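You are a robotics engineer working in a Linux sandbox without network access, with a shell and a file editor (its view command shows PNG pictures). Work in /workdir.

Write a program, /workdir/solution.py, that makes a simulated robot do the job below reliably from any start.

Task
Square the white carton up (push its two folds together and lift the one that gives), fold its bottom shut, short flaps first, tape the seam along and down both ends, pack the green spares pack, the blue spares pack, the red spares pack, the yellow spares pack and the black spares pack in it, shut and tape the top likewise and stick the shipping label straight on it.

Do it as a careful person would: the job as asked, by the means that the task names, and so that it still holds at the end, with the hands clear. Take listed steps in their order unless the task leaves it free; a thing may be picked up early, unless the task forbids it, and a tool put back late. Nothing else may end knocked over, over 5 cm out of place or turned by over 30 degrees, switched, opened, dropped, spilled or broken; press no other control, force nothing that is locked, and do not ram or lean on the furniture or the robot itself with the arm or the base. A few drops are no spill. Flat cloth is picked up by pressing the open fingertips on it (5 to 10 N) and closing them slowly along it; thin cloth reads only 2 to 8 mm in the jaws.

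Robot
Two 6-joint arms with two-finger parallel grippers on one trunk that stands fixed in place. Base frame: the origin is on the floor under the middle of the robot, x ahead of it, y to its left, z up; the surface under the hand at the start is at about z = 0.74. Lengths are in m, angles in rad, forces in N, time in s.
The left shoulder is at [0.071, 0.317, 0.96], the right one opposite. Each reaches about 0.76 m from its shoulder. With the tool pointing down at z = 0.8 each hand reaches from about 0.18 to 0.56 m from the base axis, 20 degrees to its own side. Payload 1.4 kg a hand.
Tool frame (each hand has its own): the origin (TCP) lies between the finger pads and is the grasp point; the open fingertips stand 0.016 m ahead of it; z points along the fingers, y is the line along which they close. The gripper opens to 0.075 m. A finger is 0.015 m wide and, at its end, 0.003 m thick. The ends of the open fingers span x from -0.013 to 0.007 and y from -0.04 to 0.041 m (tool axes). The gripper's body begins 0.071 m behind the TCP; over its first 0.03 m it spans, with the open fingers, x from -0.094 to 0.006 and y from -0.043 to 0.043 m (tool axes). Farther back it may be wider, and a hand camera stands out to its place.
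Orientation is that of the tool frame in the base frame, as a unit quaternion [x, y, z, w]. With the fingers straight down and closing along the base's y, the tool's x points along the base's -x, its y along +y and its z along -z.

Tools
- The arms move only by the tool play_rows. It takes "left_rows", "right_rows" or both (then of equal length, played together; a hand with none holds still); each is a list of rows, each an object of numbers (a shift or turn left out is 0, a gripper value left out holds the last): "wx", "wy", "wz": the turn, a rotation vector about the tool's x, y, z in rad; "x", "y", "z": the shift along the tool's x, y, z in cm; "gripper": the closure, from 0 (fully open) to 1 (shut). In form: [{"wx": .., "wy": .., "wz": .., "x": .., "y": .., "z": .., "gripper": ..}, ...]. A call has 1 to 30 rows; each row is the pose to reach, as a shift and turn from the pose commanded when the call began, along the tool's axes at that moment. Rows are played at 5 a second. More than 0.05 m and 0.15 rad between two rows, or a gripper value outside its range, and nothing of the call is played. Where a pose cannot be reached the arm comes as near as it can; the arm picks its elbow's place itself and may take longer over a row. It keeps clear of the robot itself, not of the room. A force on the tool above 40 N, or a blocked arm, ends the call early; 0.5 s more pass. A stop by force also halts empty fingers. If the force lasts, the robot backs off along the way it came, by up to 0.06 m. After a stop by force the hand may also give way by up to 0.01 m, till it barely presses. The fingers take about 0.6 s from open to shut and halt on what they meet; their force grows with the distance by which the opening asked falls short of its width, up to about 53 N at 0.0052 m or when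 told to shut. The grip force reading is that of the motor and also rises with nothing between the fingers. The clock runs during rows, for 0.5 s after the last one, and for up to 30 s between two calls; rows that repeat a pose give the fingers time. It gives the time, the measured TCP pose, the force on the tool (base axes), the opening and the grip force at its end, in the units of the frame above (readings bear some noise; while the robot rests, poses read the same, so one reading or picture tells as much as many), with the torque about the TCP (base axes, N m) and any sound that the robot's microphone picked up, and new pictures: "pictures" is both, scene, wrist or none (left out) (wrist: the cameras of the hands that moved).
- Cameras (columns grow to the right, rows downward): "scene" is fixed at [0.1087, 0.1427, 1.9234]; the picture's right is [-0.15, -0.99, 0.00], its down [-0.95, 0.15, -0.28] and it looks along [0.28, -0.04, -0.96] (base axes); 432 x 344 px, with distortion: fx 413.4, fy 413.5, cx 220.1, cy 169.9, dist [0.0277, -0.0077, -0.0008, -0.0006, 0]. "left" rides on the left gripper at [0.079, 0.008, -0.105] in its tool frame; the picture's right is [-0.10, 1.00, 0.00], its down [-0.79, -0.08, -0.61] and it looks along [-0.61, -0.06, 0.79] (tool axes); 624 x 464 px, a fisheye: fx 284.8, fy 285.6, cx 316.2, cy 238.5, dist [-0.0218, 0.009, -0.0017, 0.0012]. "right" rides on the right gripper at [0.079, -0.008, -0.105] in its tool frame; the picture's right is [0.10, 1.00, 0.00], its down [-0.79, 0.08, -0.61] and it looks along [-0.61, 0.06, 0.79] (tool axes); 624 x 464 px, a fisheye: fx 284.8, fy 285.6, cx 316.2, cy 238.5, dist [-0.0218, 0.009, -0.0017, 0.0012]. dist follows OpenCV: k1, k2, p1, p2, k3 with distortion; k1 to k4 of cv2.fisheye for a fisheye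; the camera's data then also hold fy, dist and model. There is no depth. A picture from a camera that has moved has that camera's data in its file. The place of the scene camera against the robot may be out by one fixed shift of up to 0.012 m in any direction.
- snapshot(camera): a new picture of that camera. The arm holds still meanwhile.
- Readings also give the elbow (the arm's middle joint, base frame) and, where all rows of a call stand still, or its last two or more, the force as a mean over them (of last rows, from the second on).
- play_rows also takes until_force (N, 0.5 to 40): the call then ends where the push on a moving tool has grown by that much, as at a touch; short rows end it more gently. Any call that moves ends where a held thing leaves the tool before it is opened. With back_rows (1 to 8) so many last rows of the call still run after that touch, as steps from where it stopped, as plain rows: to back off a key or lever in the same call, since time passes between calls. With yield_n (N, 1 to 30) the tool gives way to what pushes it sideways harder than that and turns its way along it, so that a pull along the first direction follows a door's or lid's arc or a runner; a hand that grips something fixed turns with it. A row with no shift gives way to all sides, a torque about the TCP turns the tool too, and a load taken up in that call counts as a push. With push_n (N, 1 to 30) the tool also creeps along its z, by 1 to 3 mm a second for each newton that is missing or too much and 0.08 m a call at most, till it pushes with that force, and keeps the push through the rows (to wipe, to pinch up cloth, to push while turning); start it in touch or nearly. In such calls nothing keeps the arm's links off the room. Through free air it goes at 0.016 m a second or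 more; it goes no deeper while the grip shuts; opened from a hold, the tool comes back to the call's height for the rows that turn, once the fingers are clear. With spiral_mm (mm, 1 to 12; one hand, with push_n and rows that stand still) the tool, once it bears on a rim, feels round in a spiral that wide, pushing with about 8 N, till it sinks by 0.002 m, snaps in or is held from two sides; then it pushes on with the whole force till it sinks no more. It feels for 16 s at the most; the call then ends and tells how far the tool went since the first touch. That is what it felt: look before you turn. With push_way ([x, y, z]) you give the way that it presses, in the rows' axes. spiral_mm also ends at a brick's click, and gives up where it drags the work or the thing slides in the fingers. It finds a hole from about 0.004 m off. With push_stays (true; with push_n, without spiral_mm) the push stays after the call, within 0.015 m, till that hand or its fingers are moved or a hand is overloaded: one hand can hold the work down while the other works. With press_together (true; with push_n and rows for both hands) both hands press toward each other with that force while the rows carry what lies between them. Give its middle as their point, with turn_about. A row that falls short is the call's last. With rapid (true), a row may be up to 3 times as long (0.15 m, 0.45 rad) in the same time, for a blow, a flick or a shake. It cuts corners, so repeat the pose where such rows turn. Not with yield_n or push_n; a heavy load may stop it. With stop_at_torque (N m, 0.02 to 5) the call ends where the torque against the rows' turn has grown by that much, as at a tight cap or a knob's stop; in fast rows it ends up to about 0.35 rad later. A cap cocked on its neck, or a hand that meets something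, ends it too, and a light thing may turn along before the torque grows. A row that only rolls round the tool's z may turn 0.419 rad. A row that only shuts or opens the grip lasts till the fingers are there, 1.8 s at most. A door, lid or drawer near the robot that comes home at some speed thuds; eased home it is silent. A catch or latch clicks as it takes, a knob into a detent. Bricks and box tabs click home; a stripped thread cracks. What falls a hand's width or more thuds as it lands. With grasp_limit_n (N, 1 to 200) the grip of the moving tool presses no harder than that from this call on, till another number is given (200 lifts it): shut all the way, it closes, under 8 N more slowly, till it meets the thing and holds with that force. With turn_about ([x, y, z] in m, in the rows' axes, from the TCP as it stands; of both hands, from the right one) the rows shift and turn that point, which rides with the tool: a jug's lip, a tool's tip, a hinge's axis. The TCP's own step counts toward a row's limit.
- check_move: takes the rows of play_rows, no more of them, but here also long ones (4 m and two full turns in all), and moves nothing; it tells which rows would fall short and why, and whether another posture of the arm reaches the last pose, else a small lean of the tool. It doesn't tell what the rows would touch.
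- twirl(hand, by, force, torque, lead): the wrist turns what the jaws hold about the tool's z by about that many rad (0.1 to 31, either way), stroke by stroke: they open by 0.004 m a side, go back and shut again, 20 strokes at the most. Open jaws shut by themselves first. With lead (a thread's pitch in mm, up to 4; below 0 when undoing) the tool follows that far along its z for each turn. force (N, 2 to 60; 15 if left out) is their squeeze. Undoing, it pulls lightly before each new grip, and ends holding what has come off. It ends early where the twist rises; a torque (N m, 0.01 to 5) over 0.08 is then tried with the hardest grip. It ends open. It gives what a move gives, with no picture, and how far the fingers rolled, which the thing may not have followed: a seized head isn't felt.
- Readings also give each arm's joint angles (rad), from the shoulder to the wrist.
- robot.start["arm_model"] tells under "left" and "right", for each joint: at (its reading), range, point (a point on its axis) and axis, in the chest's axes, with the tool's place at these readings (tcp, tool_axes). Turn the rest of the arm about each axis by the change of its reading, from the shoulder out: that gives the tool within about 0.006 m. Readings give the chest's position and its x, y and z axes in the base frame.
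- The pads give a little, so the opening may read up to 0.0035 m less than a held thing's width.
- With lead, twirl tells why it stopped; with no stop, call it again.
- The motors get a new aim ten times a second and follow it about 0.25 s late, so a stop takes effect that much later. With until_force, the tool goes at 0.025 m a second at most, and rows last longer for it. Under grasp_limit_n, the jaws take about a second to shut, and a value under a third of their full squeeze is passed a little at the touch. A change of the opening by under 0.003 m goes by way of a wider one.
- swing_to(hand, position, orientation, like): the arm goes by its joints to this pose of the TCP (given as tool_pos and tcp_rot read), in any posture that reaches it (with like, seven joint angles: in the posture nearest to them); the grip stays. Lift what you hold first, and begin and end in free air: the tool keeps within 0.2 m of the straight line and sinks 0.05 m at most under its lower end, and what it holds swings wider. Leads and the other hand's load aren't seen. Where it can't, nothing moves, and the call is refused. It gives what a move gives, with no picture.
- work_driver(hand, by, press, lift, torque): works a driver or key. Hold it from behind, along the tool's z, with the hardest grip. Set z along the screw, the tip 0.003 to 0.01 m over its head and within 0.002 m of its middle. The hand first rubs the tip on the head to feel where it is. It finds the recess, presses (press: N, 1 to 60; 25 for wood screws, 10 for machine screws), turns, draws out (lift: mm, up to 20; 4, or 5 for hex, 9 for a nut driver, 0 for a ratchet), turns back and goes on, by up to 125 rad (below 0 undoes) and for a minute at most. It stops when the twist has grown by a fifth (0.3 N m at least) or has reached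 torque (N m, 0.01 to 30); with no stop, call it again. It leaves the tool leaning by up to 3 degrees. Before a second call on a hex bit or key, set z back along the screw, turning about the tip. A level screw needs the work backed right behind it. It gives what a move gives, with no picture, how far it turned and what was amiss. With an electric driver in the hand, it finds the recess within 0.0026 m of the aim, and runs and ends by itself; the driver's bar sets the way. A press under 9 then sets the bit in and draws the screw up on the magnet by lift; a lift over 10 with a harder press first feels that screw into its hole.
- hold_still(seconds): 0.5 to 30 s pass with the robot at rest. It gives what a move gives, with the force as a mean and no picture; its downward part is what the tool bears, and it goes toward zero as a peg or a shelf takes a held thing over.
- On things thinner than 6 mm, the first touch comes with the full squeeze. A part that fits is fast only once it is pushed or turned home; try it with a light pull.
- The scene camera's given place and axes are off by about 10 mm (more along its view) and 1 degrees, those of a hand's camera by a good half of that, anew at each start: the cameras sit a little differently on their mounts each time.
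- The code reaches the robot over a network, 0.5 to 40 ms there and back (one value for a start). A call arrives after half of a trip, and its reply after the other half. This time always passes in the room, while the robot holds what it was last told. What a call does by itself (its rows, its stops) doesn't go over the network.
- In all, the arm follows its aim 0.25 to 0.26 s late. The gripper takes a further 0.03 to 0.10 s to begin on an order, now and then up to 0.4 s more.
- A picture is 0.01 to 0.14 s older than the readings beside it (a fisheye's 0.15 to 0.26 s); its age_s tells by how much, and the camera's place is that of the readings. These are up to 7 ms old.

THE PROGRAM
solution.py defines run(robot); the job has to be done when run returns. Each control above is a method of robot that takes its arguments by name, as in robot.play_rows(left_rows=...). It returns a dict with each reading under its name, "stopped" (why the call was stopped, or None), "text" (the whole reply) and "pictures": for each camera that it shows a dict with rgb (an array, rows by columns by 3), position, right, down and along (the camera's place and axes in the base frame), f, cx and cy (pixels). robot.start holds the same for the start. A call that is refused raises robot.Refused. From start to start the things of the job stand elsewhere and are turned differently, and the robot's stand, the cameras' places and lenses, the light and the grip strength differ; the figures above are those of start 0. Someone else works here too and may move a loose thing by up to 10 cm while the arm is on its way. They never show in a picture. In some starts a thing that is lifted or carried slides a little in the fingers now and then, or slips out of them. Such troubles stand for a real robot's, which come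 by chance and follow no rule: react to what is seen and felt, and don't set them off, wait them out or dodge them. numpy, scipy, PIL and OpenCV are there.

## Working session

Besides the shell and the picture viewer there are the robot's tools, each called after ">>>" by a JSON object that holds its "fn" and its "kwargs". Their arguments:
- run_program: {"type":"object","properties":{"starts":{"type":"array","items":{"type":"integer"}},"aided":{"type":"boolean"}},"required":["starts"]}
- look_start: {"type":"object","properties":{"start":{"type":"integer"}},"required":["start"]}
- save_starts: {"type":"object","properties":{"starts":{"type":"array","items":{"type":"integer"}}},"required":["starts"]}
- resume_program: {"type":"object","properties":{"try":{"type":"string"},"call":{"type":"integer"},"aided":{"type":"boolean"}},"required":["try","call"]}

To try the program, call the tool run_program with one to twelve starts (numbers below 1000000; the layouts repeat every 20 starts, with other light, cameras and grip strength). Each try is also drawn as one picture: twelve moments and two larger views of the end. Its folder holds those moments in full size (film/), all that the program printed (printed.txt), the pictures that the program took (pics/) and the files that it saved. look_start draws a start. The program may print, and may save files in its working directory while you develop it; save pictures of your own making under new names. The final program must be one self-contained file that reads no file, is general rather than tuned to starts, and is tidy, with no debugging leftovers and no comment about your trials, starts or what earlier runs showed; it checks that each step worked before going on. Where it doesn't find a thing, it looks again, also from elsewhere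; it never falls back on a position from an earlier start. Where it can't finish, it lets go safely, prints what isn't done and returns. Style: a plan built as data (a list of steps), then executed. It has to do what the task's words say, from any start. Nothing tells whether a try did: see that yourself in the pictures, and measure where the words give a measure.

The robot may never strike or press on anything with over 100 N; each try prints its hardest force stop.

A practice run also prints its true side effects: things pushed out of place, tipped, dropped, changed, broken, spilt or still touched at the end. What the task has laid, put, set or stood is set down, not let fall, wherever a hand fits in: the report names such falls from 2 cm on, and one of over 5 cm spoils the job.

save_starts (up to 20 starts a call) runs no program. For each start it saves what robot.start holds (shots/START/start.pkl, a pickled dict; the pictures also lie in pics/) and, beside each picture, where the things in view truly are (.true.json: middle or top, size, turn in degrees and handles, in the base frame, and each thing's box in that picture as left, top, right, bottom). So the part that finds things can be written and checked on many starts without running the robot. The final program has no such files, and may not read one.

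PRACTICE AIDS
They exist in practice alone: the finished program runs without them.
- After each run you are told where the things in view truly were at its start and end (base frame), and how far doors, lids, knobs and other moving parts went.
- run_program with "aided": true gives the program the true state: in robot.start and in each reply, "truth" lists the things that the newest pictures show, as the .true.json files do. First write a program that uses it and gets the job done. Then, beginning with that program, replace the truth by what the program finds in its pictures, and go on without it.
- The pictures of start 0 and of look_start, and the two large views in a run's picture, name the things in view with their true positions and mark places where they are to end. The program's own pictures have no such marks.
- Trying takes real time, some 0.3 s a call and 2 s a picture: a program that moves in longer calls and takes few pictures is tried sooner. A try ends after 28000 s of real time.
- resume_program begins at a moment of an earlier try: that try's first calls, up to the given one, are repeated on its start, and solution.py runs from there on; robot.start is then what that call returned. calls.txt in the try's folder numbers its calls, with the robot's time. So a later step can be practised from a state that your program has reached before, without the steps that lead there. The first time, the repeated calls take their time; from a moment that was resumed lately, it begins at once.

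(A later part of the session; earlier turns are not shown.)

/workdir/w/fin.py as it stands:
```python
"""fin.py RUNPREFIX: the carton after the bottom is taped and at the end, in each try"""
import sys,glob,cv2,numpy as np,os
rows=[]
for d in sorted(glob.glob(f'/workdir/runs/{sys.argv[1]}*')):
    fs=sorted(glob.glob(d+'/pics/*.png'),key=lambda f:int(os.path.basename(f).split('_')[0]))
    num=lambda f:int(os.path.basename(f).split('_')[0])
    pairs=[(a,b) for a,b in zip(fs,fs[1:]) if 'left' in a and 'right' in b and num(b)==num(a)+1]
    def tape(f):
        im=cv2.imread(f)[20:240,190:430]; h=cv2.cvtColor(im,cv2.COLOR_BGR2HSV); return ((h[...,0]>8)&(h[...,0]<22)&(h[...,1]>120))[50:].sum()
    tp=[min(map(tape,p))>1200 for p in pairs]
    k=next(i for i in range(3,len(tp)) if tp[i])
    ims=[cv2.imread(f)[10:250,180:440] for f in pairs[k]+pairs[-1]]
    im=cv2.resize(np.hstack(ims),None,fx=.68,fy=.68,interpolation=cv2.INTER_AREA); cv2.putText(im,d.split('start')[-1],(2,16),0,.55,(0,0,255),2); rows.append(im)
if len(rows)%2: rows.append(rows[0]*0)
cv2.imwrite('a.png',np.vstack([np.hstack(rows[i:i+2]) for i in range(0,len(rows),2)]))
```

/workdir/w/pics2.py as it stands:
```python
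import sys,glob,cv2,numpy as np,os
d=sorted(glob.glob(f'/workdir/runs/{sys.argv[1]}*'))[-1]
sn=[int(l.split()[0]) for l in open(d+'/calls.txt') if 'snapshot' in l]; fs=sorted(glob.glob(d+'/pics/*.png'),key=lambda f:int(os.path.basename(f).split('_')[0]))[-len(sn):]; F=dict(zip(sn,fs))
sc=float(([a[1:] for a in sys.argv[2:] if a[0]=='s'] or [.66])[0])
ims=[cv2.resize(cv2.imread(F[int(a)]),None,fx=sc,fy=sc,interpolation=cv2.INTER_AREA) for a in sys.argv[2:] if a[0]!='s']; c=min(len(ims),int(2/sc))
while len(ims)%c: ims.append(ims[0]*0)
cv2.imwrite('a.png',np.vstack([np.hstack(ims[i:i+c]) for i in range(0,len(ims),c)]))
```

>>> {"fn": "run_program", "kwargs": {"starts": [140,141,144,145,146,147,149,150,135,139]}}

```text
start 140: the program ran to its end; ended at 1302 s after 633 calls; force stops 0; side effects: none; picture: runs/119_start140/film.png
truly, at the start (base frame, m): white carton middle [0.366, 0.153, 0.742], turned -73.0 degrees; spares pack middle [0.649, 0.178, 0.76], turned 89.0 degrees; white carton inside top [0.323, 0.14, 0.828], turned -73.0 degrees; spares pack middle [0.455, 0.547, 0.756], turned 20.0 degrees; spares pack middle [0.442, 0.365, 0.753], turned -110.0 degrees; spares pack middle [0.551, 0.447, 0.755], turned -124.0 degrees; spares pack middle [0.594, 0.312, 0.752], turned -43.0 degrees; shipping label middle [0.622, -0.415, 0.815], turned -126.0 degrees; white carton back bottom flap middle [0.324, -0.037, 0.752], turned to 0.0 degrees (shut 90.0, open 0.0); white carton back wall middle [0.414, -0.01, 0.752], turned to 178.0 degrees (shut 90.0, open 0.0); white carton front bottom flap middle [0.276, 0.126, 0.742], turned to 0.0 degrees (shut 90.0, open 0.0); white carton left bottom flap middle [0.269, 0.161, 0.749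], turned to 0.0 degrees (shut 90.0, open 0.0); white carton left wall middle [0.356, 0.187, 0.749], turned to 2.0 degrees (shut 90.0, open 0.0); white carton back top flap middle [0.504, 0.017, 0.752], turned to 0.0 degrees (shut 90.0, open 0.0); white carton front top flap middle [0.456, 0.18, 0.742], turned to 0.0 degrees (shut 90.0, open 0.0); white carton left top flap middle [0.442, 0.212, 0.749], turned to 0.0 degrees (shut 90.0, open 0.0)
truly, at the end (base frame, m): white carton middle [0.513, 0.002, 0.792], turned -92.0 degrees; shipping label middle [0.383, 0.006, 0.845], turned -3.0 degrees; red tape gun middle [0.475, -0.447, 0.769], turned -137.0 degrees; white carton right wall middle [0.423, -0.12, 0.792], turned to 87.9 degrees (shut 90.0, open 0.0); white carton left wall middle [0.43, 0.124, 0.792], turned to 87.9 degrees (shut 90.0, open 0.0); white carton right top flap middle [0.423, -0.077, 0.839], turned to 89.9 degrees (shut 90.0, open 0.0); white carton left top flap middle [0.43, 0.08, 0.839], turned to 89.9 degrees (shut 90.0, open 0.0); white carton back top flap middle [0.383, 0.0, 0.843], turned to 90.2 degrees (shut 90.0, open 0.0); white carton back wall middle [0.34, 0.001, 0.792], turned to 92.1 degrees (shut 90.0, open 0.0); white carton front top flap middle [0.47, 0.004, 0.843], turned to 90.1 degrees (shut 90.0, open 0.0); label feeder middle [0.643, -0.43, 0.777], turned -126.0 degrees
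truly, parts that move: white carton back bottom flap turns from 90 (shut) to 0 (open) degrees: 0 at the start, 0 to 90.3 on the way, 90 at the end; white carton back wall turns from 90 (shut) to 0 (open) degrees: 178 at the start, 45.8 to 178 on the way, 92.1 at the end; white carton front bottom flap turns from 90 (shut) to 0 (open) degrees: 0 at the start, 0 to 90.3 on the way, 90 at the end; white carton left bottom flap turns from 90 (shut) to 0 (open) degrees: 0 at the start, -0.5 to 135.9 on the way, 89.7 at the end; white carton left wall turns from 90 (shut) to 0 (open) degrees: 2 at the start, 2 to 105.4 on the way, 87.9 at the end; white carton back top flap turns from 90 (shut) to 0 (open) degrees: 0 at the start, 0 to 90.3 on the way, 90.2 at the end; white carton front top flap turns from 90 (shut) to 0 (open) degrees: 0 at the start, -6.1 to 90.3 on the way, 90.1 at the end; white carton left top flap turns from 90 (shut) to 0 (open) degrees: 0 at the start, -0.4 to 115 on the way, 89.9 at the end
Trouble: the gun was not where it had been.
Trouble: the gun was not where it had been.
Trouble: the gun was not where it had been.
Trouble: the gun was not where it had been.
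Trouble: the gun was not where it had been.
Trouble: the gun was not where it had been.
Trouble: the gun was not where it had been.
Trouble: the gun was not where it had been.
Not done: put the tape gun back; take the hands clear.

start 141: the program ran to its end; ended at 1247 s after 630 calls; force stops 0; side effects: none; picture: runs/119_start141/film.png
truly, at the start (base frame, m): white carton middle [0.266, 0.048, 0.742], turned -90.0 degrees; spares pack middle [0.5, 0.417, 0.76], turned -126.0 degrees; white carton inside top [0.221, 0.048, 0.828], turned -90.0 degrees; spares pack middle [0.283, 0.449, 0.756], turned -109.0 degrees; spares pack middle [0.261, 0.292, 0.753], turned 172.0 degrees; spares pack middle [0.43, 0.3, 0.755], turned 39.0 degrees; spares pack middle [0.485, 0.146, 0.752], turned -167.0 degrees; shipping label middle [0.52, -0.534, 0.815], turned -117.0 degrees; white carton back wall middle [0.267, -0.122, 0.752], turned to 178.0 degrees (shut 90.0, open 0.0); white carton left wall middle [0.266, 0.083, 0.749], turned to 2.0 degrees (shut 90.0, open 0.0); white carton front top flap middle [0.36, 0.048, 0.742], turned to 0.0 degrees (shut 90.0, open 0.0); white carton back top flap middle [0.36, -0.122, 0.752], turned to 0.0 degrees (shut 90.0, open 0.0); white carton left top flap middle [0.356, 0.083, 0.749], turned to 0.0 degrees (shut 90.0, open 0.0); white carton front bottom flap middle [0.172, 0.048, 0.742], turned to 0.0 degrees (shut 90.0, open 0.0); white carton back bottom flap middle [0.173, -0.122, 0.752], turned to 0.0 degrees (shut 90.0, open 0.0); white carton left bottom flap middle [0.176, 0.083, 0.749], turned to 0.0 degrees (shut 90.0, open 0.0)
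truly, at the end (base frame, m): white carton middle [0.512, 0.002, 0.792], turned -91.0 degrees; shipping label middle [0.381, 0.008, 0.845], turned -4.0 degrees; red tape gun middle [0.363, -0.359, 0.769], turned 2.0 degrees; white carton right wall middle [0.423, -0.121, 0.792], turned to 87.9 degrees (shut 90.0, open 0.0); white carton left wall middle [0.428, 0.123, 0.792], turned to 87.9 degrees (shut 90.0, open 0.0); white carton right top flap middle [0.422, -0.078, 0.839], turned to 89.9 degrees (shut 90.0, open 0.0); white carton left top flap middle [0.429, 0.08, 0.839], turned to 89.9 degrees (shut 90.0, open 0.0); white carton back top flap middle [0.382, -0.001, 0.843], turned to 90.1 degrees (shut 90.0, open 0.0); white carton back wall middle [0.339, 0.0, 0.792], turned to 92.1 degrees (shut 90.0, open 0.0); label feeder middle [0.543, -0.546, 0.777], turned -117.0 degrees; white carton front top flap middle [0.469, 0.003, 0.843], turned to 90.1 degrees (shut 90.0, open 0.0)
truly, parts that move: white carton back wall turns from 90 (shut) to 0 (open) degrees: 178 at the start, 45 to 178 on the way, 92.1 at the end; white carton left wall turns from 90 (shut) to 0 (open) degrees: 2 at the start, 2 to 105.1 on the way, 87.9 at the end; white carton front top flap turns from 90 (shut) to 0 (open) degrees: 0 at the start, -1.3 to 90.3 on the way, 90.1 at the end; white carton back top flap turns from 90 (shut) to 0 (open) degrees: 0 at the start, 0 to 90.3 on the way, 90.1 at the end; white carton left top flap turns from 90 (shut) to 0 (open) degrees: 0 at the start, -0.3 to 115 on the way, 89.9 at the end; white carton front bottom flap turns from 90 (shut) to 0 (open) degrees: 0 at the start, -1.5 to 90.3 on the way, 90 at the end; white carton back bottom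 flap turns from 90 (shut) to 0 (open) degrees: 0 at the start, -1.3 to 90.3 on the way, 90 at the end; white carton left bottom flap turns from 90 (shut) to 0 (open) degrees: 0 at the start, -0.2 to 133.1 on the way, 89.7 at the end
Trouble: the right hand finds no clear way to [ 0.044 -0.136  1.084].
Trouble: the yellow is not in the left hand.
Trouble: the yellow was not where it had been.
The carton is packed, taped and labelled.

start 144: the program ran to its end; ended at 1304 s after 666 calls; force stops 0; side effects: none; picture: runs/119_start144/film.png
truly, at the start (base frame, m): white carton middle [0.4, 0.09, 0.742], turned -90.0 degrees; spares pack middle [0.431, 0.296, 0.76], turned -175.0 degrees; white carton inside top [0.355, 0.09, 0.828], turned -90.0 degrees; spares pack middle [0.371, 0.424, 0.756], turned -133.0 degrees; spares pack middle [0.589, 0.209, 0.753], turned 11.0 degrees; spares pack middle [0.26, 0.388, 0.755], turned -140.0 degrees; spares pack middle [0.615, 0.298, 0.752], turned 109.0 degrees; shipping label middle [0.505, -0.455, 0.815], turned -90.0 degrees; white carton back bottom flap middle [0.306, -0.08, 0.752], turned to 0.0 degrees (shut 90.0, open 0.0); white carton left wall middle [0.4, 0.125, 0.749], turned to 2.0 degrees (shut 90.0, open 0.0); white carton left bottom flap middle [0.31, 0.125, 0.749], turned to 0.0 degrees (shut 90.0, open 0.0); white carton back wall middle [0.4, -0.08, 0.752], turned to 178.0 degrees (shut 90.0, open 0.0); white carton front bottom flap middle [0.306, 0.09, 0.742], turned to 0.0 degrees (shut 90.0, open 0.0); white carton left top flap middle [0.49, 0.125, 0.749], turned to 0.0 degrees (shut 90.0, open 0.0); white carton front top flap middle [0.494, 0.09, 0.742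], turned to 0.0 degrees (shut 90.0, open 0.0); white carton back top flap middle [0.494, -0.08, 0.752], turned to 0.0 degrees (shut 90.0, open 0.0)
truly, at the end (base frame, m): white carton middle [0.517, 0.004, 0.792], turned -91.0 degrees; shipping label middle [0.385, 0.008, 0.845], turned -2.0 degrees; red tape gun middle [0.429, -0.309, 0.769], turned 3.0 degrees; white carton left wall middle [0.432, 0.125, 0.792], turned to 88.5 degrees (shut 90.0, open 0.0); white carton right wall middle [0.428, -0.119, 0.792], turned to 88.5 degrees (shut 90.0, open 0.0); white carton left top flap middle [0.432, 0.082, 0.839], turned to 89.9 degrees (shut 90.0, open 0.0); white carton right top flap middle [0.427, -0.075, 0.839], turned to 89.9 degrees (shut 90.0, open 0.0); label feeder middle [0.531, -0.455, 0.777], turned -90.0 degrees; white carton back top flap middle [0.386, 0.002, 0.843], turned to 90.1 degrees (shut 90.0, open 0.0); white carton back wall middle [0.343, 0.003, 0.792], turned to 91.5 degrees (shut 90.0, open 0.0); white carton front top flap middle [0.473, 0.005, 0.843], turned to 90.1 degrees (shut 90.0, open 0.0)
truly, parts that move: white carton back bottom flap turns from 90 (shut) to 0 (open) degrees: 0 at the start, 0 to 90.3 on the way, 90 at the end; white carton left wall turns from 90 (shut) to 0 (open) degrees: 2 at the start, 2 to 106.1 on the way, 88.5 at the end; white carton left bottom flap turns from 90 (shut) to 0 (open) degrees: 0 at the start, -0.4 to 133 on the way, 89.7 at the end; white carton back wall turns from 90 (shut) to 0 (open) degrees: 178 at the start, 45 to 178 on the way, 91.5 at the end; white carton front bottom flap turns from 90 (shut) to 0 (open) degrees: 0 at the start, 0 to 90.3 on the way, 90 at the end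; white carton left top flap turns from 90 (shut) to 0 (open) degrees: 0 at the start, -0.7 to 125 on the way, 89.9 at the end; white carton front top flap turns from 90 (shut) to 0 (open) degrees: 0 at the start, -2.2 to 90.3 on the way, 90.1 at the end; white carton back top flap turns from 90 (shut) to 0 (open) degrees: 0 at the start, -0.6 to 90.3 on the way, 90.1 at the end
Trouble: the move was stopped: stopped in row 8 (right hand): the held thing left the tool; the commanded pose is now the measured one.
Trouble: the gun is not in the right hand.
Trouble: the move was stopped: stopped in row 9 (left hand): the held thing left the tool; the commanded pose is now the measured one.
Trouble: the move was stopped: stopped in row 4 (left hand): the held thing left the tool; the commanded pose is now the measured one.
Trouble: the move was stopped: stopped in row 3 (left hand): the held thing left the tool; the commanded pose is now the measured one.
Trouble: the move was stopped: stopped in row 8 (left hand): the held thing left the tool; the commanded pose is now the measured one.
Trouble: the gun is not in the right hand.
The carton is packed, taped and labelled.

start 145: the program ran to its end; ended at 1118 s after 547 calls; force stops 0; side effects: none; picture: runs/119_start145/film.png
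truly, at the start (base frame, m): white carton middle [0.36, 0.13, 0.742], turned -102.0 degrees; spares pack middle [0.611, 0.331, 0.76], turned 113.0 degrees; white carton inside top [0.317, 0.139, 0.828], turned -102.0 degrees; spares pack middle [0.429, 0.353, 0.756], turned 57.0 degrees; spares pack middle [0.487, 0.529, 0.753], turned 34.0 degrees; spares pack middle [0.517, 0.347, 0.755], turned 99.0 degrees; spares pack middle [0.298, 0.328, 0.752], turned 51.0 degrees; shipping label middle [0.392, -0.433, 0.815], turned -80.0 degrees; white carton back bottom flap middle [0.234, -0.017, 0.752], turned to 0.0 degrees (shut 90.0, open 0.0); white carton back wall middle [0.326, -0.036, 0.752], turned to 178.0 degrees (shut 90.0, open 0.0); white carton back top flap middle [0.418, -0.055, 0.752], turned to 0.0 degrees (shut 90.0, open 0.0); white carton front bottom flap middle [0.268, 0.149, 0.742], turned to 0.0 degrees (shut 90.0, open 0.0); white carton left bottom flap middle [0.279, 0.183, 0.749], turned to 0.0 degrees (shut 90.0, open 0.0); white carton left wall middle [0.367, 0.165, 0.749], turned to 2.0 degrees (shut 90.0, open 0.0); white carton front top flap middle [0.452, 0.111, 0.742], turned to 0.0 degrees (shut 90.0, open 0.0); white carton left top flap middle [0.456, 0.146, 0.749], turned to 0.0 degrees (shut 90.0, open 0.0)
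truly, at the end (base frame, m): white carton middle [0.493, 0.004, 0.792], turned -90.0 degrees; shipping label middle [0.362, 0.006, 0.845], turned -2.0 degrees; label feeder middle [0.417, -0.429, 0.777], turned -80.0 degrees; red tape gun middle [0.409, -0.258, 0.769], turned 2.0 degrees; white carton left wall middle [0.406, 0.125, 0.792], turned to 88.9 degrees (shut 90.0, open 0.0); white carton right wall middle [0.405, -0.119, 0.792], turned to 88.9 degrees (shut 90.0, open 0.0); white carton left top flap middle [0.407, 0.082, 0.839], turned to 89.9 degrees (shut 90.0, open 0.0); white carton right top flap middle [0.405, -0.076, 0.839], turned to 89.9 degrees (shut 90.0, open 0.0); white carton back top flap middle [0.362, 0.002, 0.843], turned to 90.2 degrees (shut 90.0, open 0.0); white carton back wall middle [0.319, 0.002, 0.792], turned to 91.1 degrees (shut 90.0, open 0.0); white carton front top flap middle [0.449, 0.004, 0.843], turned to 90.1 degrees (shut 90.0, open 0.0)
truly, parts that move: white carton back bottom flap turns from 90 (shut) to 0 (open) degrees: 0 at the start, 0 to 90.3 on the way, 90 at the end; white carton back wall turns from 90 (shut) to 0 (open) degrees: 178 at the start, 45.3 to 178 on the way, 91.1 at the end; white carton back top flap turns from 90 (shut) to 0 (open) degrees: 0 at the start, 0 to 90.3 on the way, 90.2 at the end; white carton front bottom flap turns from 90 (shut) to 0 (open) degrees: 0 at the start, 0 to 90.3 on the way, 90 at the end; white carton left bottom flap turns from 90 (shut) to 0 (open) degrees: 0 at the start, -0.7 to 135.9 on the way, 89.7 at the end; white carton left wall turns from 90 (shut) to 0 (open) degrees: 2 at the start, 2 to 104.6 on the way, 88.9 at the end; white carton front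 top flap turns from 90 (shut) to 0 (open) degrees: 0 at the start, -5.2 to 90.3 on the way, 90.1 at the end; white carton left top flap turns from 90 (shut) to 0 (open) degrees: 0 at the start, -1 to 126.2 on the way, 89.9 at the end
The carton is packed, taped and labelled.

start 146: the program ran to its end; ended at 1243 s after 621 calls; force stops 0; side effects: none; picture: runs/119_start146/film.png
truly, at the start (base frame, m): white carton middle [0.393, 0.21, 0.742], turned -71.0 degrees; spares pack middle [0.58, 0.432, 0.76], turned -120.0 degrees; white carton inside top [0.351, 0.196, 0.828], turned -71.0 degrees; spares pack middle [0.3, 0.443, 0.756], turned -1.0 degrees; spares pack middle [0.515, 0.544, 0.753], turned -34.0 degrees; spares pack middle [0.441, 0.417, 0.755], turned 158.0 degrees; spares pack middle [0.621, 0.265, 0.752], turned 116.0 degrees; shipping label middle [0.532, -0.37, 0.815], turned -121.0 degrees; white carton back bottom flap middle [0.359, 0.019, 0.752], turned to 0.0 degrees (shut 90.0, open 0.0); white carton back wall middle [0.448, 0.049, 0.752], turned to 178.0 degrees (shut 90.0, open 0.0); white carton front bottom flap middle [0.305, 0.18, 0.742], turned to 0.0 degrees (shut 90.0, open 0.0); white carton left bottom flap middle [0.297, 0.214, 0.749], turned to 0.0 degrees (shut 90.0, open 0.0); white carton left wall middle [0.382, 0.243, 0.749], turned to 2.0 degrees (shut 90.0, open 0.0); red tape gun middle [0.413, -0.206, 0.769], turned 2.0 degrees; white carton back top flap middle [0.537, 0.079, 0.752], turned to 0.0 degrees (shut 90.0, open 0.0); white carton front top flap middle [0.482, 0.24, 0.742], turned to 0.0 degrees (shut 90.0, open 0.0)
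truly, at the end (base frame, m): white carton middle [0.514, 0.043, 0.792], turned -92.0 degrees; shipping label middle [0.383, 0.049, 0.845], turned -3.0 degrees; white carton left wall middle [0.431, 0.165, 0.792], turned to 87.7 degrees (shut 90.0, open 0.0); white carton left top flap middle [0.431, 0.121, 0.839], turned to 89.9 degrees (shut 90.0, open 0.0); red tape gun middle [0.412, -0.205, 0.769], turned 4.0 degrees; white carton back top flap middle [0.383, 0.041, 0.843], turned to 90.2 degrees (shut 90.0, open 0.0); white carton back wall middle [0.34, 0.042, 0.792], turned to 92.3 degrees (shut 90.0, open 0.0); white carton right wall middle [0.423, -0.079, 0.792], turned to 87.7 degrees (shut 90.0, open 0.0); label feeder middle [0.554, -0.383, 0.777], turned -121.0 degrees; white carton right top flap middle [0.423, -0.036, 0.839], turned to 89.9 degrees (shut 90.0, open 0.0); white carton front top flap middle [0.471, 0.045, 0.843], turned to 90.1 degrees (shut 90.0, open 0.0)
truly, parts that move: white carton back bottom flap turns from 90 (shut) to 0 (open) degrees: 0 at the start, 0 to 90.3 on the way, 90 at the end; white carton back wall turns from 90 (shut) to 0 (open) degrees: 178 at the start, 46.7 to 178 on the way, 92.3 at the end; white carton front bottom flap turns from 90 (shut) to 0 (open) degrees: 0 at the start, 0 to 90.3 on the way, 90 at the end; white carton left bottom flap turns from 90 (shut) to 0 (open) degrees: 0 at the start, -0.6 to 136.2 on the way, 89.7 at the end; white carton left wall turns from 90 (shut) to 0 (open) degrees: 2 at the start, 2 to 105.2 on the way, 87.7 at the end; white carton back top flap turns from 90 (shut) to 0 (open) degrees: 0 at the start, 0 to 90.3 on the way, 90.2 at the end; white carton front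 top flap turns from 90 (shut) to 0 (open) degrees: 0 at the start, -4.3 to 90.3 on the way, 90.1 at the end; white carton left top flap turns from 90 (shut) to 0 (open) degrees: 0 at the start, -0.7 to 115.1 on the way, 89.9 at the end
Trouble: the yellow is not in the left hand.
Trouble: the yellow was not where it had been.
Trouble: the carton has crept out of the tape gun's reach.
The carton is packed, taped and labelled.

start 147: the program ran to its end; ended at 1218 s after 616 calls; force stops 0; side effects: none; picture: runs/119_start147/film.png
truly, at the start (base frame, m): white carton middle [0.449, 0.142, 0.742], turned -88.0 degrees; spares pack middle [0.524, 0.335, 0.76], turned -82.0 degrees; white carton inside top [0.404, 0.14, 0.828], turned -88.0 degrees; spares pack middle [0.687, 0.169, 0.756], turned -109.0 degrees; spares pack middle [0.721, 0.377, 0.753], turned -85.0 degrees; spares pack middle [0.418, 0.417, 0.755], turned 96.0 degrees; spares pack middle [0.531, 0.447, 0.752], turned -174.0 degrees; shipping label middle [0.538, -0.437, 0.815], turned -89.0 degrees; white carton back bottom flap middle [0.36, -0.031, 0.752], turned to 0.0 degrees (shut 90.0, open 0.0); white carton front bottom flap middle [0.355, 0.139, 0.742], turned to 0.0 degrees (shut 90.0, open 0.0); white carton back wall middle [0.454, -0.028, 0.752], turned to 178.0 degrees (shut 90.0, open 0.0); white carton left bottom flap middle [0.358, 0.174, 0.749], turned to 0.0 degrees (shut 90.0, open 0.0); white carton left wall middle [0.448, 0.177, 0.749], turned to 2.0 degrees (shut 90.0, open 0.0); white carton back top flap middle [0.548, -0.025, 0.752], turned to 0.0 degrees (shut 90.0, open 0.0); white carton left top flap middle [0.538, 0.18, 0.749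], turned to 0.0 degrees (shut 90.0, open 0.0); white carton front top flap middle [0.543, 0.145, 0.742], turned to 0.0 degrees (shut 90.0, open 0.0)
truly, at the end (base frame, m): white carton middle [0.521, 0.046, 0.792], turned -91.0 degrees; shipping label middle [0.393, 0.049, 0.845], turned -2.0 degrees; white carton left top flap middle [0.438, 0.123, 0.839], turned to 89.9 degrees (shut 90.0, open 0.0); white carton left wall middle [0.437, 0.167, 0.792], turned to 87.8 degrees (shut 90.0, open 0.0); white carton back top flap middle [0.391, 0.043, 0.843], turned to 90.1 degrees (shut 90.0, open 0.0); white carton back wall middle [0.348, 0.044, 0.792], turned to 92.2 degrees (shut 90.0, open 0.0); red tape gun middle [0.513, -0.259, 0.769], turned 1.0 degrees; white carton right wall middle [0.432, -0.077, 0.792], turned to 87.8 degrees (shut 90.0, open 0.0); white carton right top flap middle [0.431, -0.034, 0.839], turned to 89.9 degrees (shut 90.0, open 0.0); white carton front top flap middle [0.478, 0.047, 0.843], turned to 90.1 degrees (shut 90.0, open 0.0); label feeder middle [0.564, -0.437, 0.777], turned -89.0 degrees
truly, parts that move: white carton back bottom flap turns from 90 (shut) to 0 (open) degrees: 0 at the start, 0 to 90.3 on the way, 90 at the end; white carton front bottom flap turns from 90 (shut) to 0 (open) degrees: 0 at the start, 0 to 90.3 on the way, 90 at the end; white carton back wall turns from 90 (shut) to 0 (open) degrees: 178 at the start, 45 to 178 on the way, 92.2 at the end; white carton left bottom flap turns from 90 (shut) to 0 (open) degrees: 0 at the start, 0 to 131.1 on the way, 89.7 at the end; white carton left wall turns from 90 (shut) to 0 (open) degrees: 2 at the start, 2 to 106.6 on the way, 87.8 at the end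; white carton back top flap turns from 90 (shut) to 0 (open) degrees: 0 at the start, 0 to 90.3 on the way, 90.1 at the end; white carton left top flap turns from 90 (shut) to 0 (open) degrees: 0 at the start, 0 to 123.7 on the way, 89.9 at the end; white carton front top flap turns from 90 (shut) to 0 (open) degrees: 0 at the start, -2.8 to 90.3 on the way, 90.1 at the end
Trouble: the gun is not in the right hand.
The carton is packed, taped and labelled.

start 149: the program ran to its end; ended at 1194 s after 581 calls; force stops 1, the hardest at 40 N; side effects: none; picture: runs/119_start149/film.png
truly, at the start (base frame, m): spares pack middle [0.358, 0.436, 0.76], turned 116.0 degrees; white carton inside top [0.294, 0.23, 0.828], turned -93.0 degrees; spares pack middle [0.623, 0.438, 0.756], turned 4.0 degrees; spares pack middle [0.527, 0.545, 0.753], turned 138.0 degrees; spares pack middle [0.331, 0.624, 0.755], turned 76.0 degrees; spares pack middle [0.528, 0.251, 0.752], turned 32.0 degrees; shipping label middle [0.465, -0.347, 0.815], turned -70.0 degrees; white carton back bottom flap middle [0.236, 0.063, 0.752], turned to 0.0 degrees (shut 90.0, open 0.0); white carton left bottom flap middle [0.25, 0.268, 0.749], turned to 0.0 degrees (shut 90.0, open 0.0); white carton back wall middle [0.33, 0.059, 0.752], turned to 178.0 degrees (shut 90.0, open 0.0); white carton front bottom flap middle [0.245, 0.233, 0.742], turned to 0.0 degrees (shut 90.0, open 0.0); white carton left wall middle [0.34, 0.263, 0.749], turned to 2.0 degrees (shut 90.0, open 0.0); white carton back top flap middle [0.424, 0.054, 0.752], turned to 0.0 degrees (shut 90.0, open 0.0); white carton left top flap middle [0.43, 0.259, 0.749], turned to 0.0 degrees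 (shut 90.0, open 0.0); white carton front top flap middle [0.432, 0.224, 0.742], turned to 0.0 degrees (shut 90.0, open 0.0); red tape gun middle [0.413, -0.156, 0.769], turned 2.0 degrees
truly, at the end (base frame, m): white carton middle [0.51, 0.085, 0.792], turned -91.0 degrees; shipping label middle [0.381, 0.086, 0.845], turned 0.0 degrees; white carton left top flap middle [0.426, 0.163, 0.839], turned to 89.9 degrees (shut 90.0, open 0.0); white carton left wall middle [0.425, 0.206, 0.792], turned to 88.2 degrees (shut 90.0, open 0.0); label feeder middle [0.49, -0.338, 0.777], turned -70.0 degrees; white carton back top flap middle [0.38, 0.082, 0.843], turned to 90.2 degrees (shut 90.0, open 0.0); white carton back wall middle [0.337, 0.083, 0.792], turned to 91.8 degrees (shut 90.0, open 0.0); red tape gun middle [0.415, -0.156, 0.769], turned 3.0 degrees; white carton front top flap middle [0.467, 0.086, 0.843], turned to 90.1 degrees (shut 90.0, open 0.0); white carton right wall middle [0.422, -0.038, 0.792], turned to 88.2 degrees (shut 90.0, open 0.0); white carton right top flap middle [0.421, 0.005, 0.839], turned to 89.9 degrees (shut 90.0, open 0.0)
truly, parts that move: white carton back bottom flap turns from 90 (shut) to 0 (open) degrees: 0 at the start, 0 to 90.3 on the way, 90 at the end; white carton left bottom flap turns from 90 (shut) to 0 (open) degrees: 0 at the start, 0 to 133.8 on the way, 89.7 at the end; white carton back wall turns from 90 (shut) to 0 (open) degrees: 178 at the start, 45 to 178 on the way, 91.8 at the end; white carton front bottom flap turns from 90 (shut) to 0 (open) degrees: 0 at the start, 0 to 90.3 on the way, 90 at the end; white carton left wall turns from 90 (shut) to 0 (open) degrees: 2 at the start, 2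 to 106.4 on the way, 88.2 at the end; white carton back top flap turns from 90 (shut) to 0 (open) degrees: 0 at the start, 0 to 90.3 on the way, 90.2 at the end; white carton left top flap turns from 90 (shut) to 0 (open) degrees: 0 at the start, -0.4 to 126.2 on the way, 89.9 at the end; white carton front top flap turns from 90 (shut) to 0 (open) degrees: 0 at the start, -3.7 to 90.3 on the way, 90.1 at the end
Trouble: the move was stopped: stopped in row 3 (right hand): the force on the tool passed its limit at 40 N (the readings are from after the stop); the commanded pose is now the measured one.
The carton is packed, taped and labelled.

start 150: the program ran to its end; ended at 1227 s after 606 calls; force stops 0; side effects: none; picture: runs/119_start150/film.png
truly, at the start (base frame, m): spares pack middle [0.359, 0.288, 0.76], turned -14.0 degrees; white carton inside top [0.334, 0.088, 0.828], turned -105.0 degrees; spares pack middle [0.606, 0.267, 0.756], turned -89.0 degrees; spares pack middle [0.566, 0.017, 0.753], turned -98.0 degrees; spares pack middle [0.275, 0.375, 0.755], turned 42.0 degrees; spares pack middle [0.641, 0.06, 0.752], turned 118.0 degrees; shipping label middle [0.45, -0.461, 0.815], turned -114.0 degrees; white carton back bottom flap middle [0.242, -0.064, 0.752], turned to 0.0 degrees (shut 90.0, open 0.0); white carton back wall middle [0.333, -0.088, 0.752], turned to 178.0 degrees (shut 90.0, open 0.0); white carton left bottom flap middle [0.3, 0.133, 0.749], turned to 0.0 degrees (shut 90.0, open 0.0); white carton left wall middle [0.386, 0.11, 0.749], turned to 2.0 degrees (shut 90.0, open 0.0); white carton front bottom flap middle [0.287, 0.1, 0.742], turned to 0.0 degrees (shut 90.0, open 0.0); white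 carton back top flap middle [0.423, -0.113, 0.752], turned to 0.0 degrees (shut 90.0, open 0.0); white carton left top flap middle [0.473, 0.086, 0.749], turned to 0.0 degrees (shut 90.0, open 0.0); white carton front top flap middle [0.468, 0.051, 0.742], turned to 0.0 degrees (shut 90.0, open 0.0); red tape gun middle [0.413, -0.306, 0.769], turned 2.0 degrees
truly, at the end (base frame, m): white carton middle [0.513, 0.004, 0.792], turned -92.0 degrees; shipping label middle [0.38, 0.004, 0.845], turned -3.0 degrees; red tape gun middle [0.417, -0.308, 0.769], turned 3.0 degrees; white carton right wall middle [0.423, -0.119, 0.792], turned to 87.8 degrees (shut 90.0, open 0.0); white carton left wall middle [0.429, 0.125, 0.792], turned to 87.8 degrees (shut 90.0, open 0.0); label feeder middle [0.473, -0.471, 0.777], turned -114.0 degrees; white carton right top flap middle [0.422, -0.076, 0.839], turned to 89.9 degrees (shut 90.0, open 0.0); white carton left top flap middle [0.43, 0.082, 0.839], turned to 89.9 degrees (shut 90.0, open 0.0); white carton back top flap middle [0.382, 0.001, 0.843], turned to 90.2 degrees (shut 90.0, open 0.0); white carton back wall middle [0.339, 0.002, 0.792], turned to 92.2 degrees (shut 90.0, open 0.0); white carton front top flap middle [0.47, 0.005, 0.843], turned to 90.1 degrees (shut 90.0, open 0.0)
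truly, parts that move: white carton back bottom flap turns from 90 (shut) to 0 (open) degrees: 0 at the start, 0 to 90.3 on the way, 90 at the end; white carton back wall turns from 90 (shut) to 0 (open) degrees: 178 at the start, 45.1 to 178 on the way, 92.2 at the end; white carton left bottom flap turns from 90 (shut) to 0 (open) degrees: 0 at the start, -1 to 133.4 on the way, 89.7 at the end; white carton left wall turns from 90 (shut) to 0 (open) degrees: 2 at the start, 2 to 105.9 on the way, 87.8 at the end; white carton front bottom flap turns from 90 (shut) to 0 (open) degrees: 0 at the start, 0 to 90.3 on the way, 90 at the end; white carton back top flap turns from 90 (shut) to 0 (open) degrees: 0 at the start, 0 to 90.3 on the way, 90.2 at the end; white carton left top flap turns from 90 (shut) to 0 (open) degrees: 0 at the start, -0.5 to 124.7 on the way, 89.9 at the end; white carton front top flap turns from 90 (shut) to 0 (open) degrees: 0 at the start, -4.2 to 90.3 on the way, 90.1 at the end
The carton is packed, taped and labelled.

start 135: the program ran to its end; ended at 1202 s after 582 calls; force stops 0; side effects: none; picture: runs/119_start135/film.png
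truly, at the start (base frame, m): white carton middle [0.411, 0.296, 0.742], turned -91.0 degrees; spares pack middle [0.693, 0.422, 0.76], turned 67.0 degrees; white carton inside top [0.367, 0.297, 0.828], turned -91.0 degrees; spares pack middle [0.31, 0.481, 0.756], turned -108.0 degrees; spares pack middle [0.536, 0.522, 0.753], turned 97.0 degrees; spares pack middle [0.351, 0.591, 0.755], turned -114.0 degrees; spares pack middle [0.44, 0.543, 0.752], turned 7.0 degrees; shipping label middle [0.694, -0.191, 0.815], turned -110.0 degrees; white carton back bottom flap middle [0.314, 0.128, 0.752], turned to 0.0 degrees (shut 90.0, open 0.0); white carton back wall middle [0.408, 0.126, 0.752], turned to 178.0 degrees (shut 90.0, open 0.0); white carton back top flap middle [0.502, 0.125, 0.752], turned to 0.0 degrees (shut 90.0, open 0.0); white carton front bottom flap middle [0.318, 0.298, 0.742], turned to 0.0 degrees (shut 90.0, open 0.0); red tape gun middle [0.464, -0.156, 0.769], turned 2.0 degrees; white carton left bottom flap middle [0.322, 0.333, 0.749], turned to 0.0 degrees (shut 90.0, open 0.0); white carton left wall middle [0.412, 0.331, 0.749], turned to 2.0 degrees (shut 90.0, open 0.0); white carton front top flap middle [0.505, 0.294, 0.742], turned to 0.0 degrees (shut 90.0, open 0.0)
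truly, at the end (base frame, m): white carton middle [0.54, 0.082, 0.792], turned -92.0 degrees; shipping label middle [0.41, 0.09, 0.845], turned -2.0 degrees; white carton left top flap middle [0.457, 0.161, 0.839], turned to 89.9 degrees (shut 90.0, open 0.0); white carton left wall middle [0.457, 0.204, 0.792], turned to 87.8 degrees (shut 90.0, open 0.0); white carton back top flap middle [0.409, 0.08, 0.843], turned to 90.2 degrees (shut 90.0, open 0.0); white carton back wall middle [0.366, 0.082, 0.792], turned to 92.2 degrees (shut 90.0, open 0.0); red tape gun middle [0.467, -0.16, 0.769], turned 4.0 degrees; white carton front top flap middle [0.497, 0.084, 0.843], turned to 90.1 degrees (shut 90.0, open 0.0); white carton right wall middle [0.449, -0.04, 0.792], turned to 87.8 degrees (shut 90.0, open 0.0); white carton right top flap middle [0.449, 0.004, 0.839], turned to 89.9 degrees (shut 90.0, open 0.0)
truly, parts that move: white carton back bottom flap turns from 90 (shut) to 0 (open) degrees: 0 at the start, -1.1 to 90.3 on the way, 90 at the end; white carton back wall turns from 90 (shut) to 0 (open) degrees: 178 at the start, 46.8 to 178 on the way, 92.2 at the end; white carton back top flap turns from 90 (shut) to 0 (open) degrees: 0 at the start, 0 to 90.3 on the way, 90.2 at the end; white carton front bottom flap turns from 90 (shut) to 0 (open) degrees: 0 at the start, -2 to 90.3 on the way, 90 at the end; white carton left bottom flap turns from 90 (shut) to 0 (open) degrees: 0 at the start, -0.4 to 132.9 on the way, 89.7 at the end; white carton left wall turns from 90 (shut) to 0 (open) degrees: 2 at the start, 2 to 105.9 on the way, 87.8 at the end; white carton front top flap turns from 90 (shut) to 0 (open) degrees: 0 at the start,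 -3 to 90.3 on the way, 90.1 at the end; white carton left top flap turns from 90 (shut) to 0 (open) degrees: 0 at the start, -0.6 to 125.7 on the way, 89.9 at the end
Trouble: the left hand has not got down round the red.
Trouble: the red was not where it had been.
The carton is packed, taped and labelled.

start 139: the program ran to its end; ended at 1040 s after 517 calls; force stops 0; side effects: none; picture: runs/119_start139/film.png
truly, at the start (base frame, m): white carton middle [0.4, 0.14, 0.742], turned -90.0 degrees; spares pack middle [0.382, 0.518, 0.76], turned -97.0 degrees; white carton inside top [0.355, 0.14, 0.828], turned -90.0 degrees; spares pack middle [0.264, 0.4, 0.756], turned -22.0 degrees; spares pack middle [0.488, 0.441, 0.753], turned -74.0 degrees; spares pack middle [0.598, 0.386, 0.755], turned 80.0 degrees; spares pack middle [0.48, 0.308, 0.752], turned 174.0 degrees; shipping label middle [0.505, -0.405, 0.815], turned -90.0 degrees; white carton back bottom flap middle [0.306, -0.03, 0.752], turned to 0.0 degrees (shut 90.0, open 0.0); white carton back wall middle [0.4, -0.03, 0.752], turned to 178.0 degrees (shut 90.0, open 0.0); white carton front bottom flap middle [0.306, 0.14, 0.742], turned to 0.0 degrees (shut 90.0, open 0.0); white carton left bottom flap middle [0.31, 0.175, 0.749], turned to 0.0 degrees (shut 90.0, open 0.0); white carton back top flap middle [0.494, -0.03, 0.752], turned to 0.0 degrees (shut 90.0, open 0.0); white carton left wall middle [0.4, 0.175, 0.749], turned to 2.0 degrees (shut 90.0, open 0.0); white carton front top flap middle [0.494, 0.14, 0.742], turned to 0.0 degrees (shut 90.0, open 0.0); red tape gun middle [0.414, -0.256, 0.769], turned 2.0 degrees
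truly, at the end (base frame, m): white carton middle [0.571, 0.042, 0.792], turned -92.0 degrees; shipping label middle [0.444, 0.044, 0.845], turned -2.0 degrees; red tape gun middle [0.414, -0.257, 0.769], turned 2.0 degrees; white carton left wall middle [0.488, 0.164, 0.792], turned to 87.8 degrees (shut 90.0, open 0.0); white carton left top flap middle [0.488, 0.12, 0.839], turned to 89.9 degrees (shut 90.0, open 0.0); label feeder middle [0.531, -0.405, 0.777], turned -90.0 degrees; white carton back top flap middle [0.441, 0.04, 0.843], turned to 90.2 degrees (shut 90.0, open 0.0); white carton back wall middle [0.398, 0.041, 0.792], turned to 92.2 degrees (shut 90.0, open 0.0); white carton right wall middle [0.48, -0.08, 0.792], turned to 87.8 degrees (shut 90.0, open 0.0); white carton right top flap middle [0.48, -0.037, 0.839], turned to 89.9 degrees (shut 90.0, open 0.0); white carton front top flap middle [0.528, 0.044, 0.843], turned to 90.1 degrees (shut 90.0, open 0.0)
truly, parts that move: white carton back bottom flap turns from 90 (shut) to 0 (open) degrees: 0 at the start, 0 to 90.3 on the way, 90 at the end; white carton back wall turns from 90 (shut) to 0 (open) degrees: 178 at the start, 45 to 178 on the way, 92.2 at the end; white carton front bottom flap turns from 90 (shut) to 0 (open) degrees: 0 at the start, 0 to 90.3 on the way, 90 at the end; white carton left bottom flap turns from 90 (shut) to 0 (open) degrees: 0 at the start, -0.8 to 133.8 on the way, 89.7 at the end; white carton back top flap turns from 90 (shut) to 0 (open) degrees: 0 at the start, 0 to 90.3 on the way, 90.2 at the end; white carton left wall turns from 90 (shut) to 0 (open) degrees: 2 at the start, 2 to 105.6 on the way, 87.8 at the end; white carton front top flap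 turns from 90 (shut) to 0 (open) degrees: 0 at the start, -2.4 to 90.3 on the way, 90.1 at the end; white carton left top flap turns from 90 (shut) to 0 (open) degrees: 0 at the start, -1 to 126 on the way, 89.9 at the end
The carton is packed, taped and labelled.
```

```bash
cd /workdir/w; python fin.py 119_; cp a.png b.png; grep snapshot ../runs/119_start140/calls.txt | tail -18 | awk '{printf "%s ",$1}'; python pics2.py 119_start140 $(grep snapshot ../runs/119_start140/calls.txt | tail -2 | awk '{printf "%s ",$1}') s1
```

```text
559 560 565 569 574 578 583 587 592 596 601 605 610 614 619 623 628 632 
```

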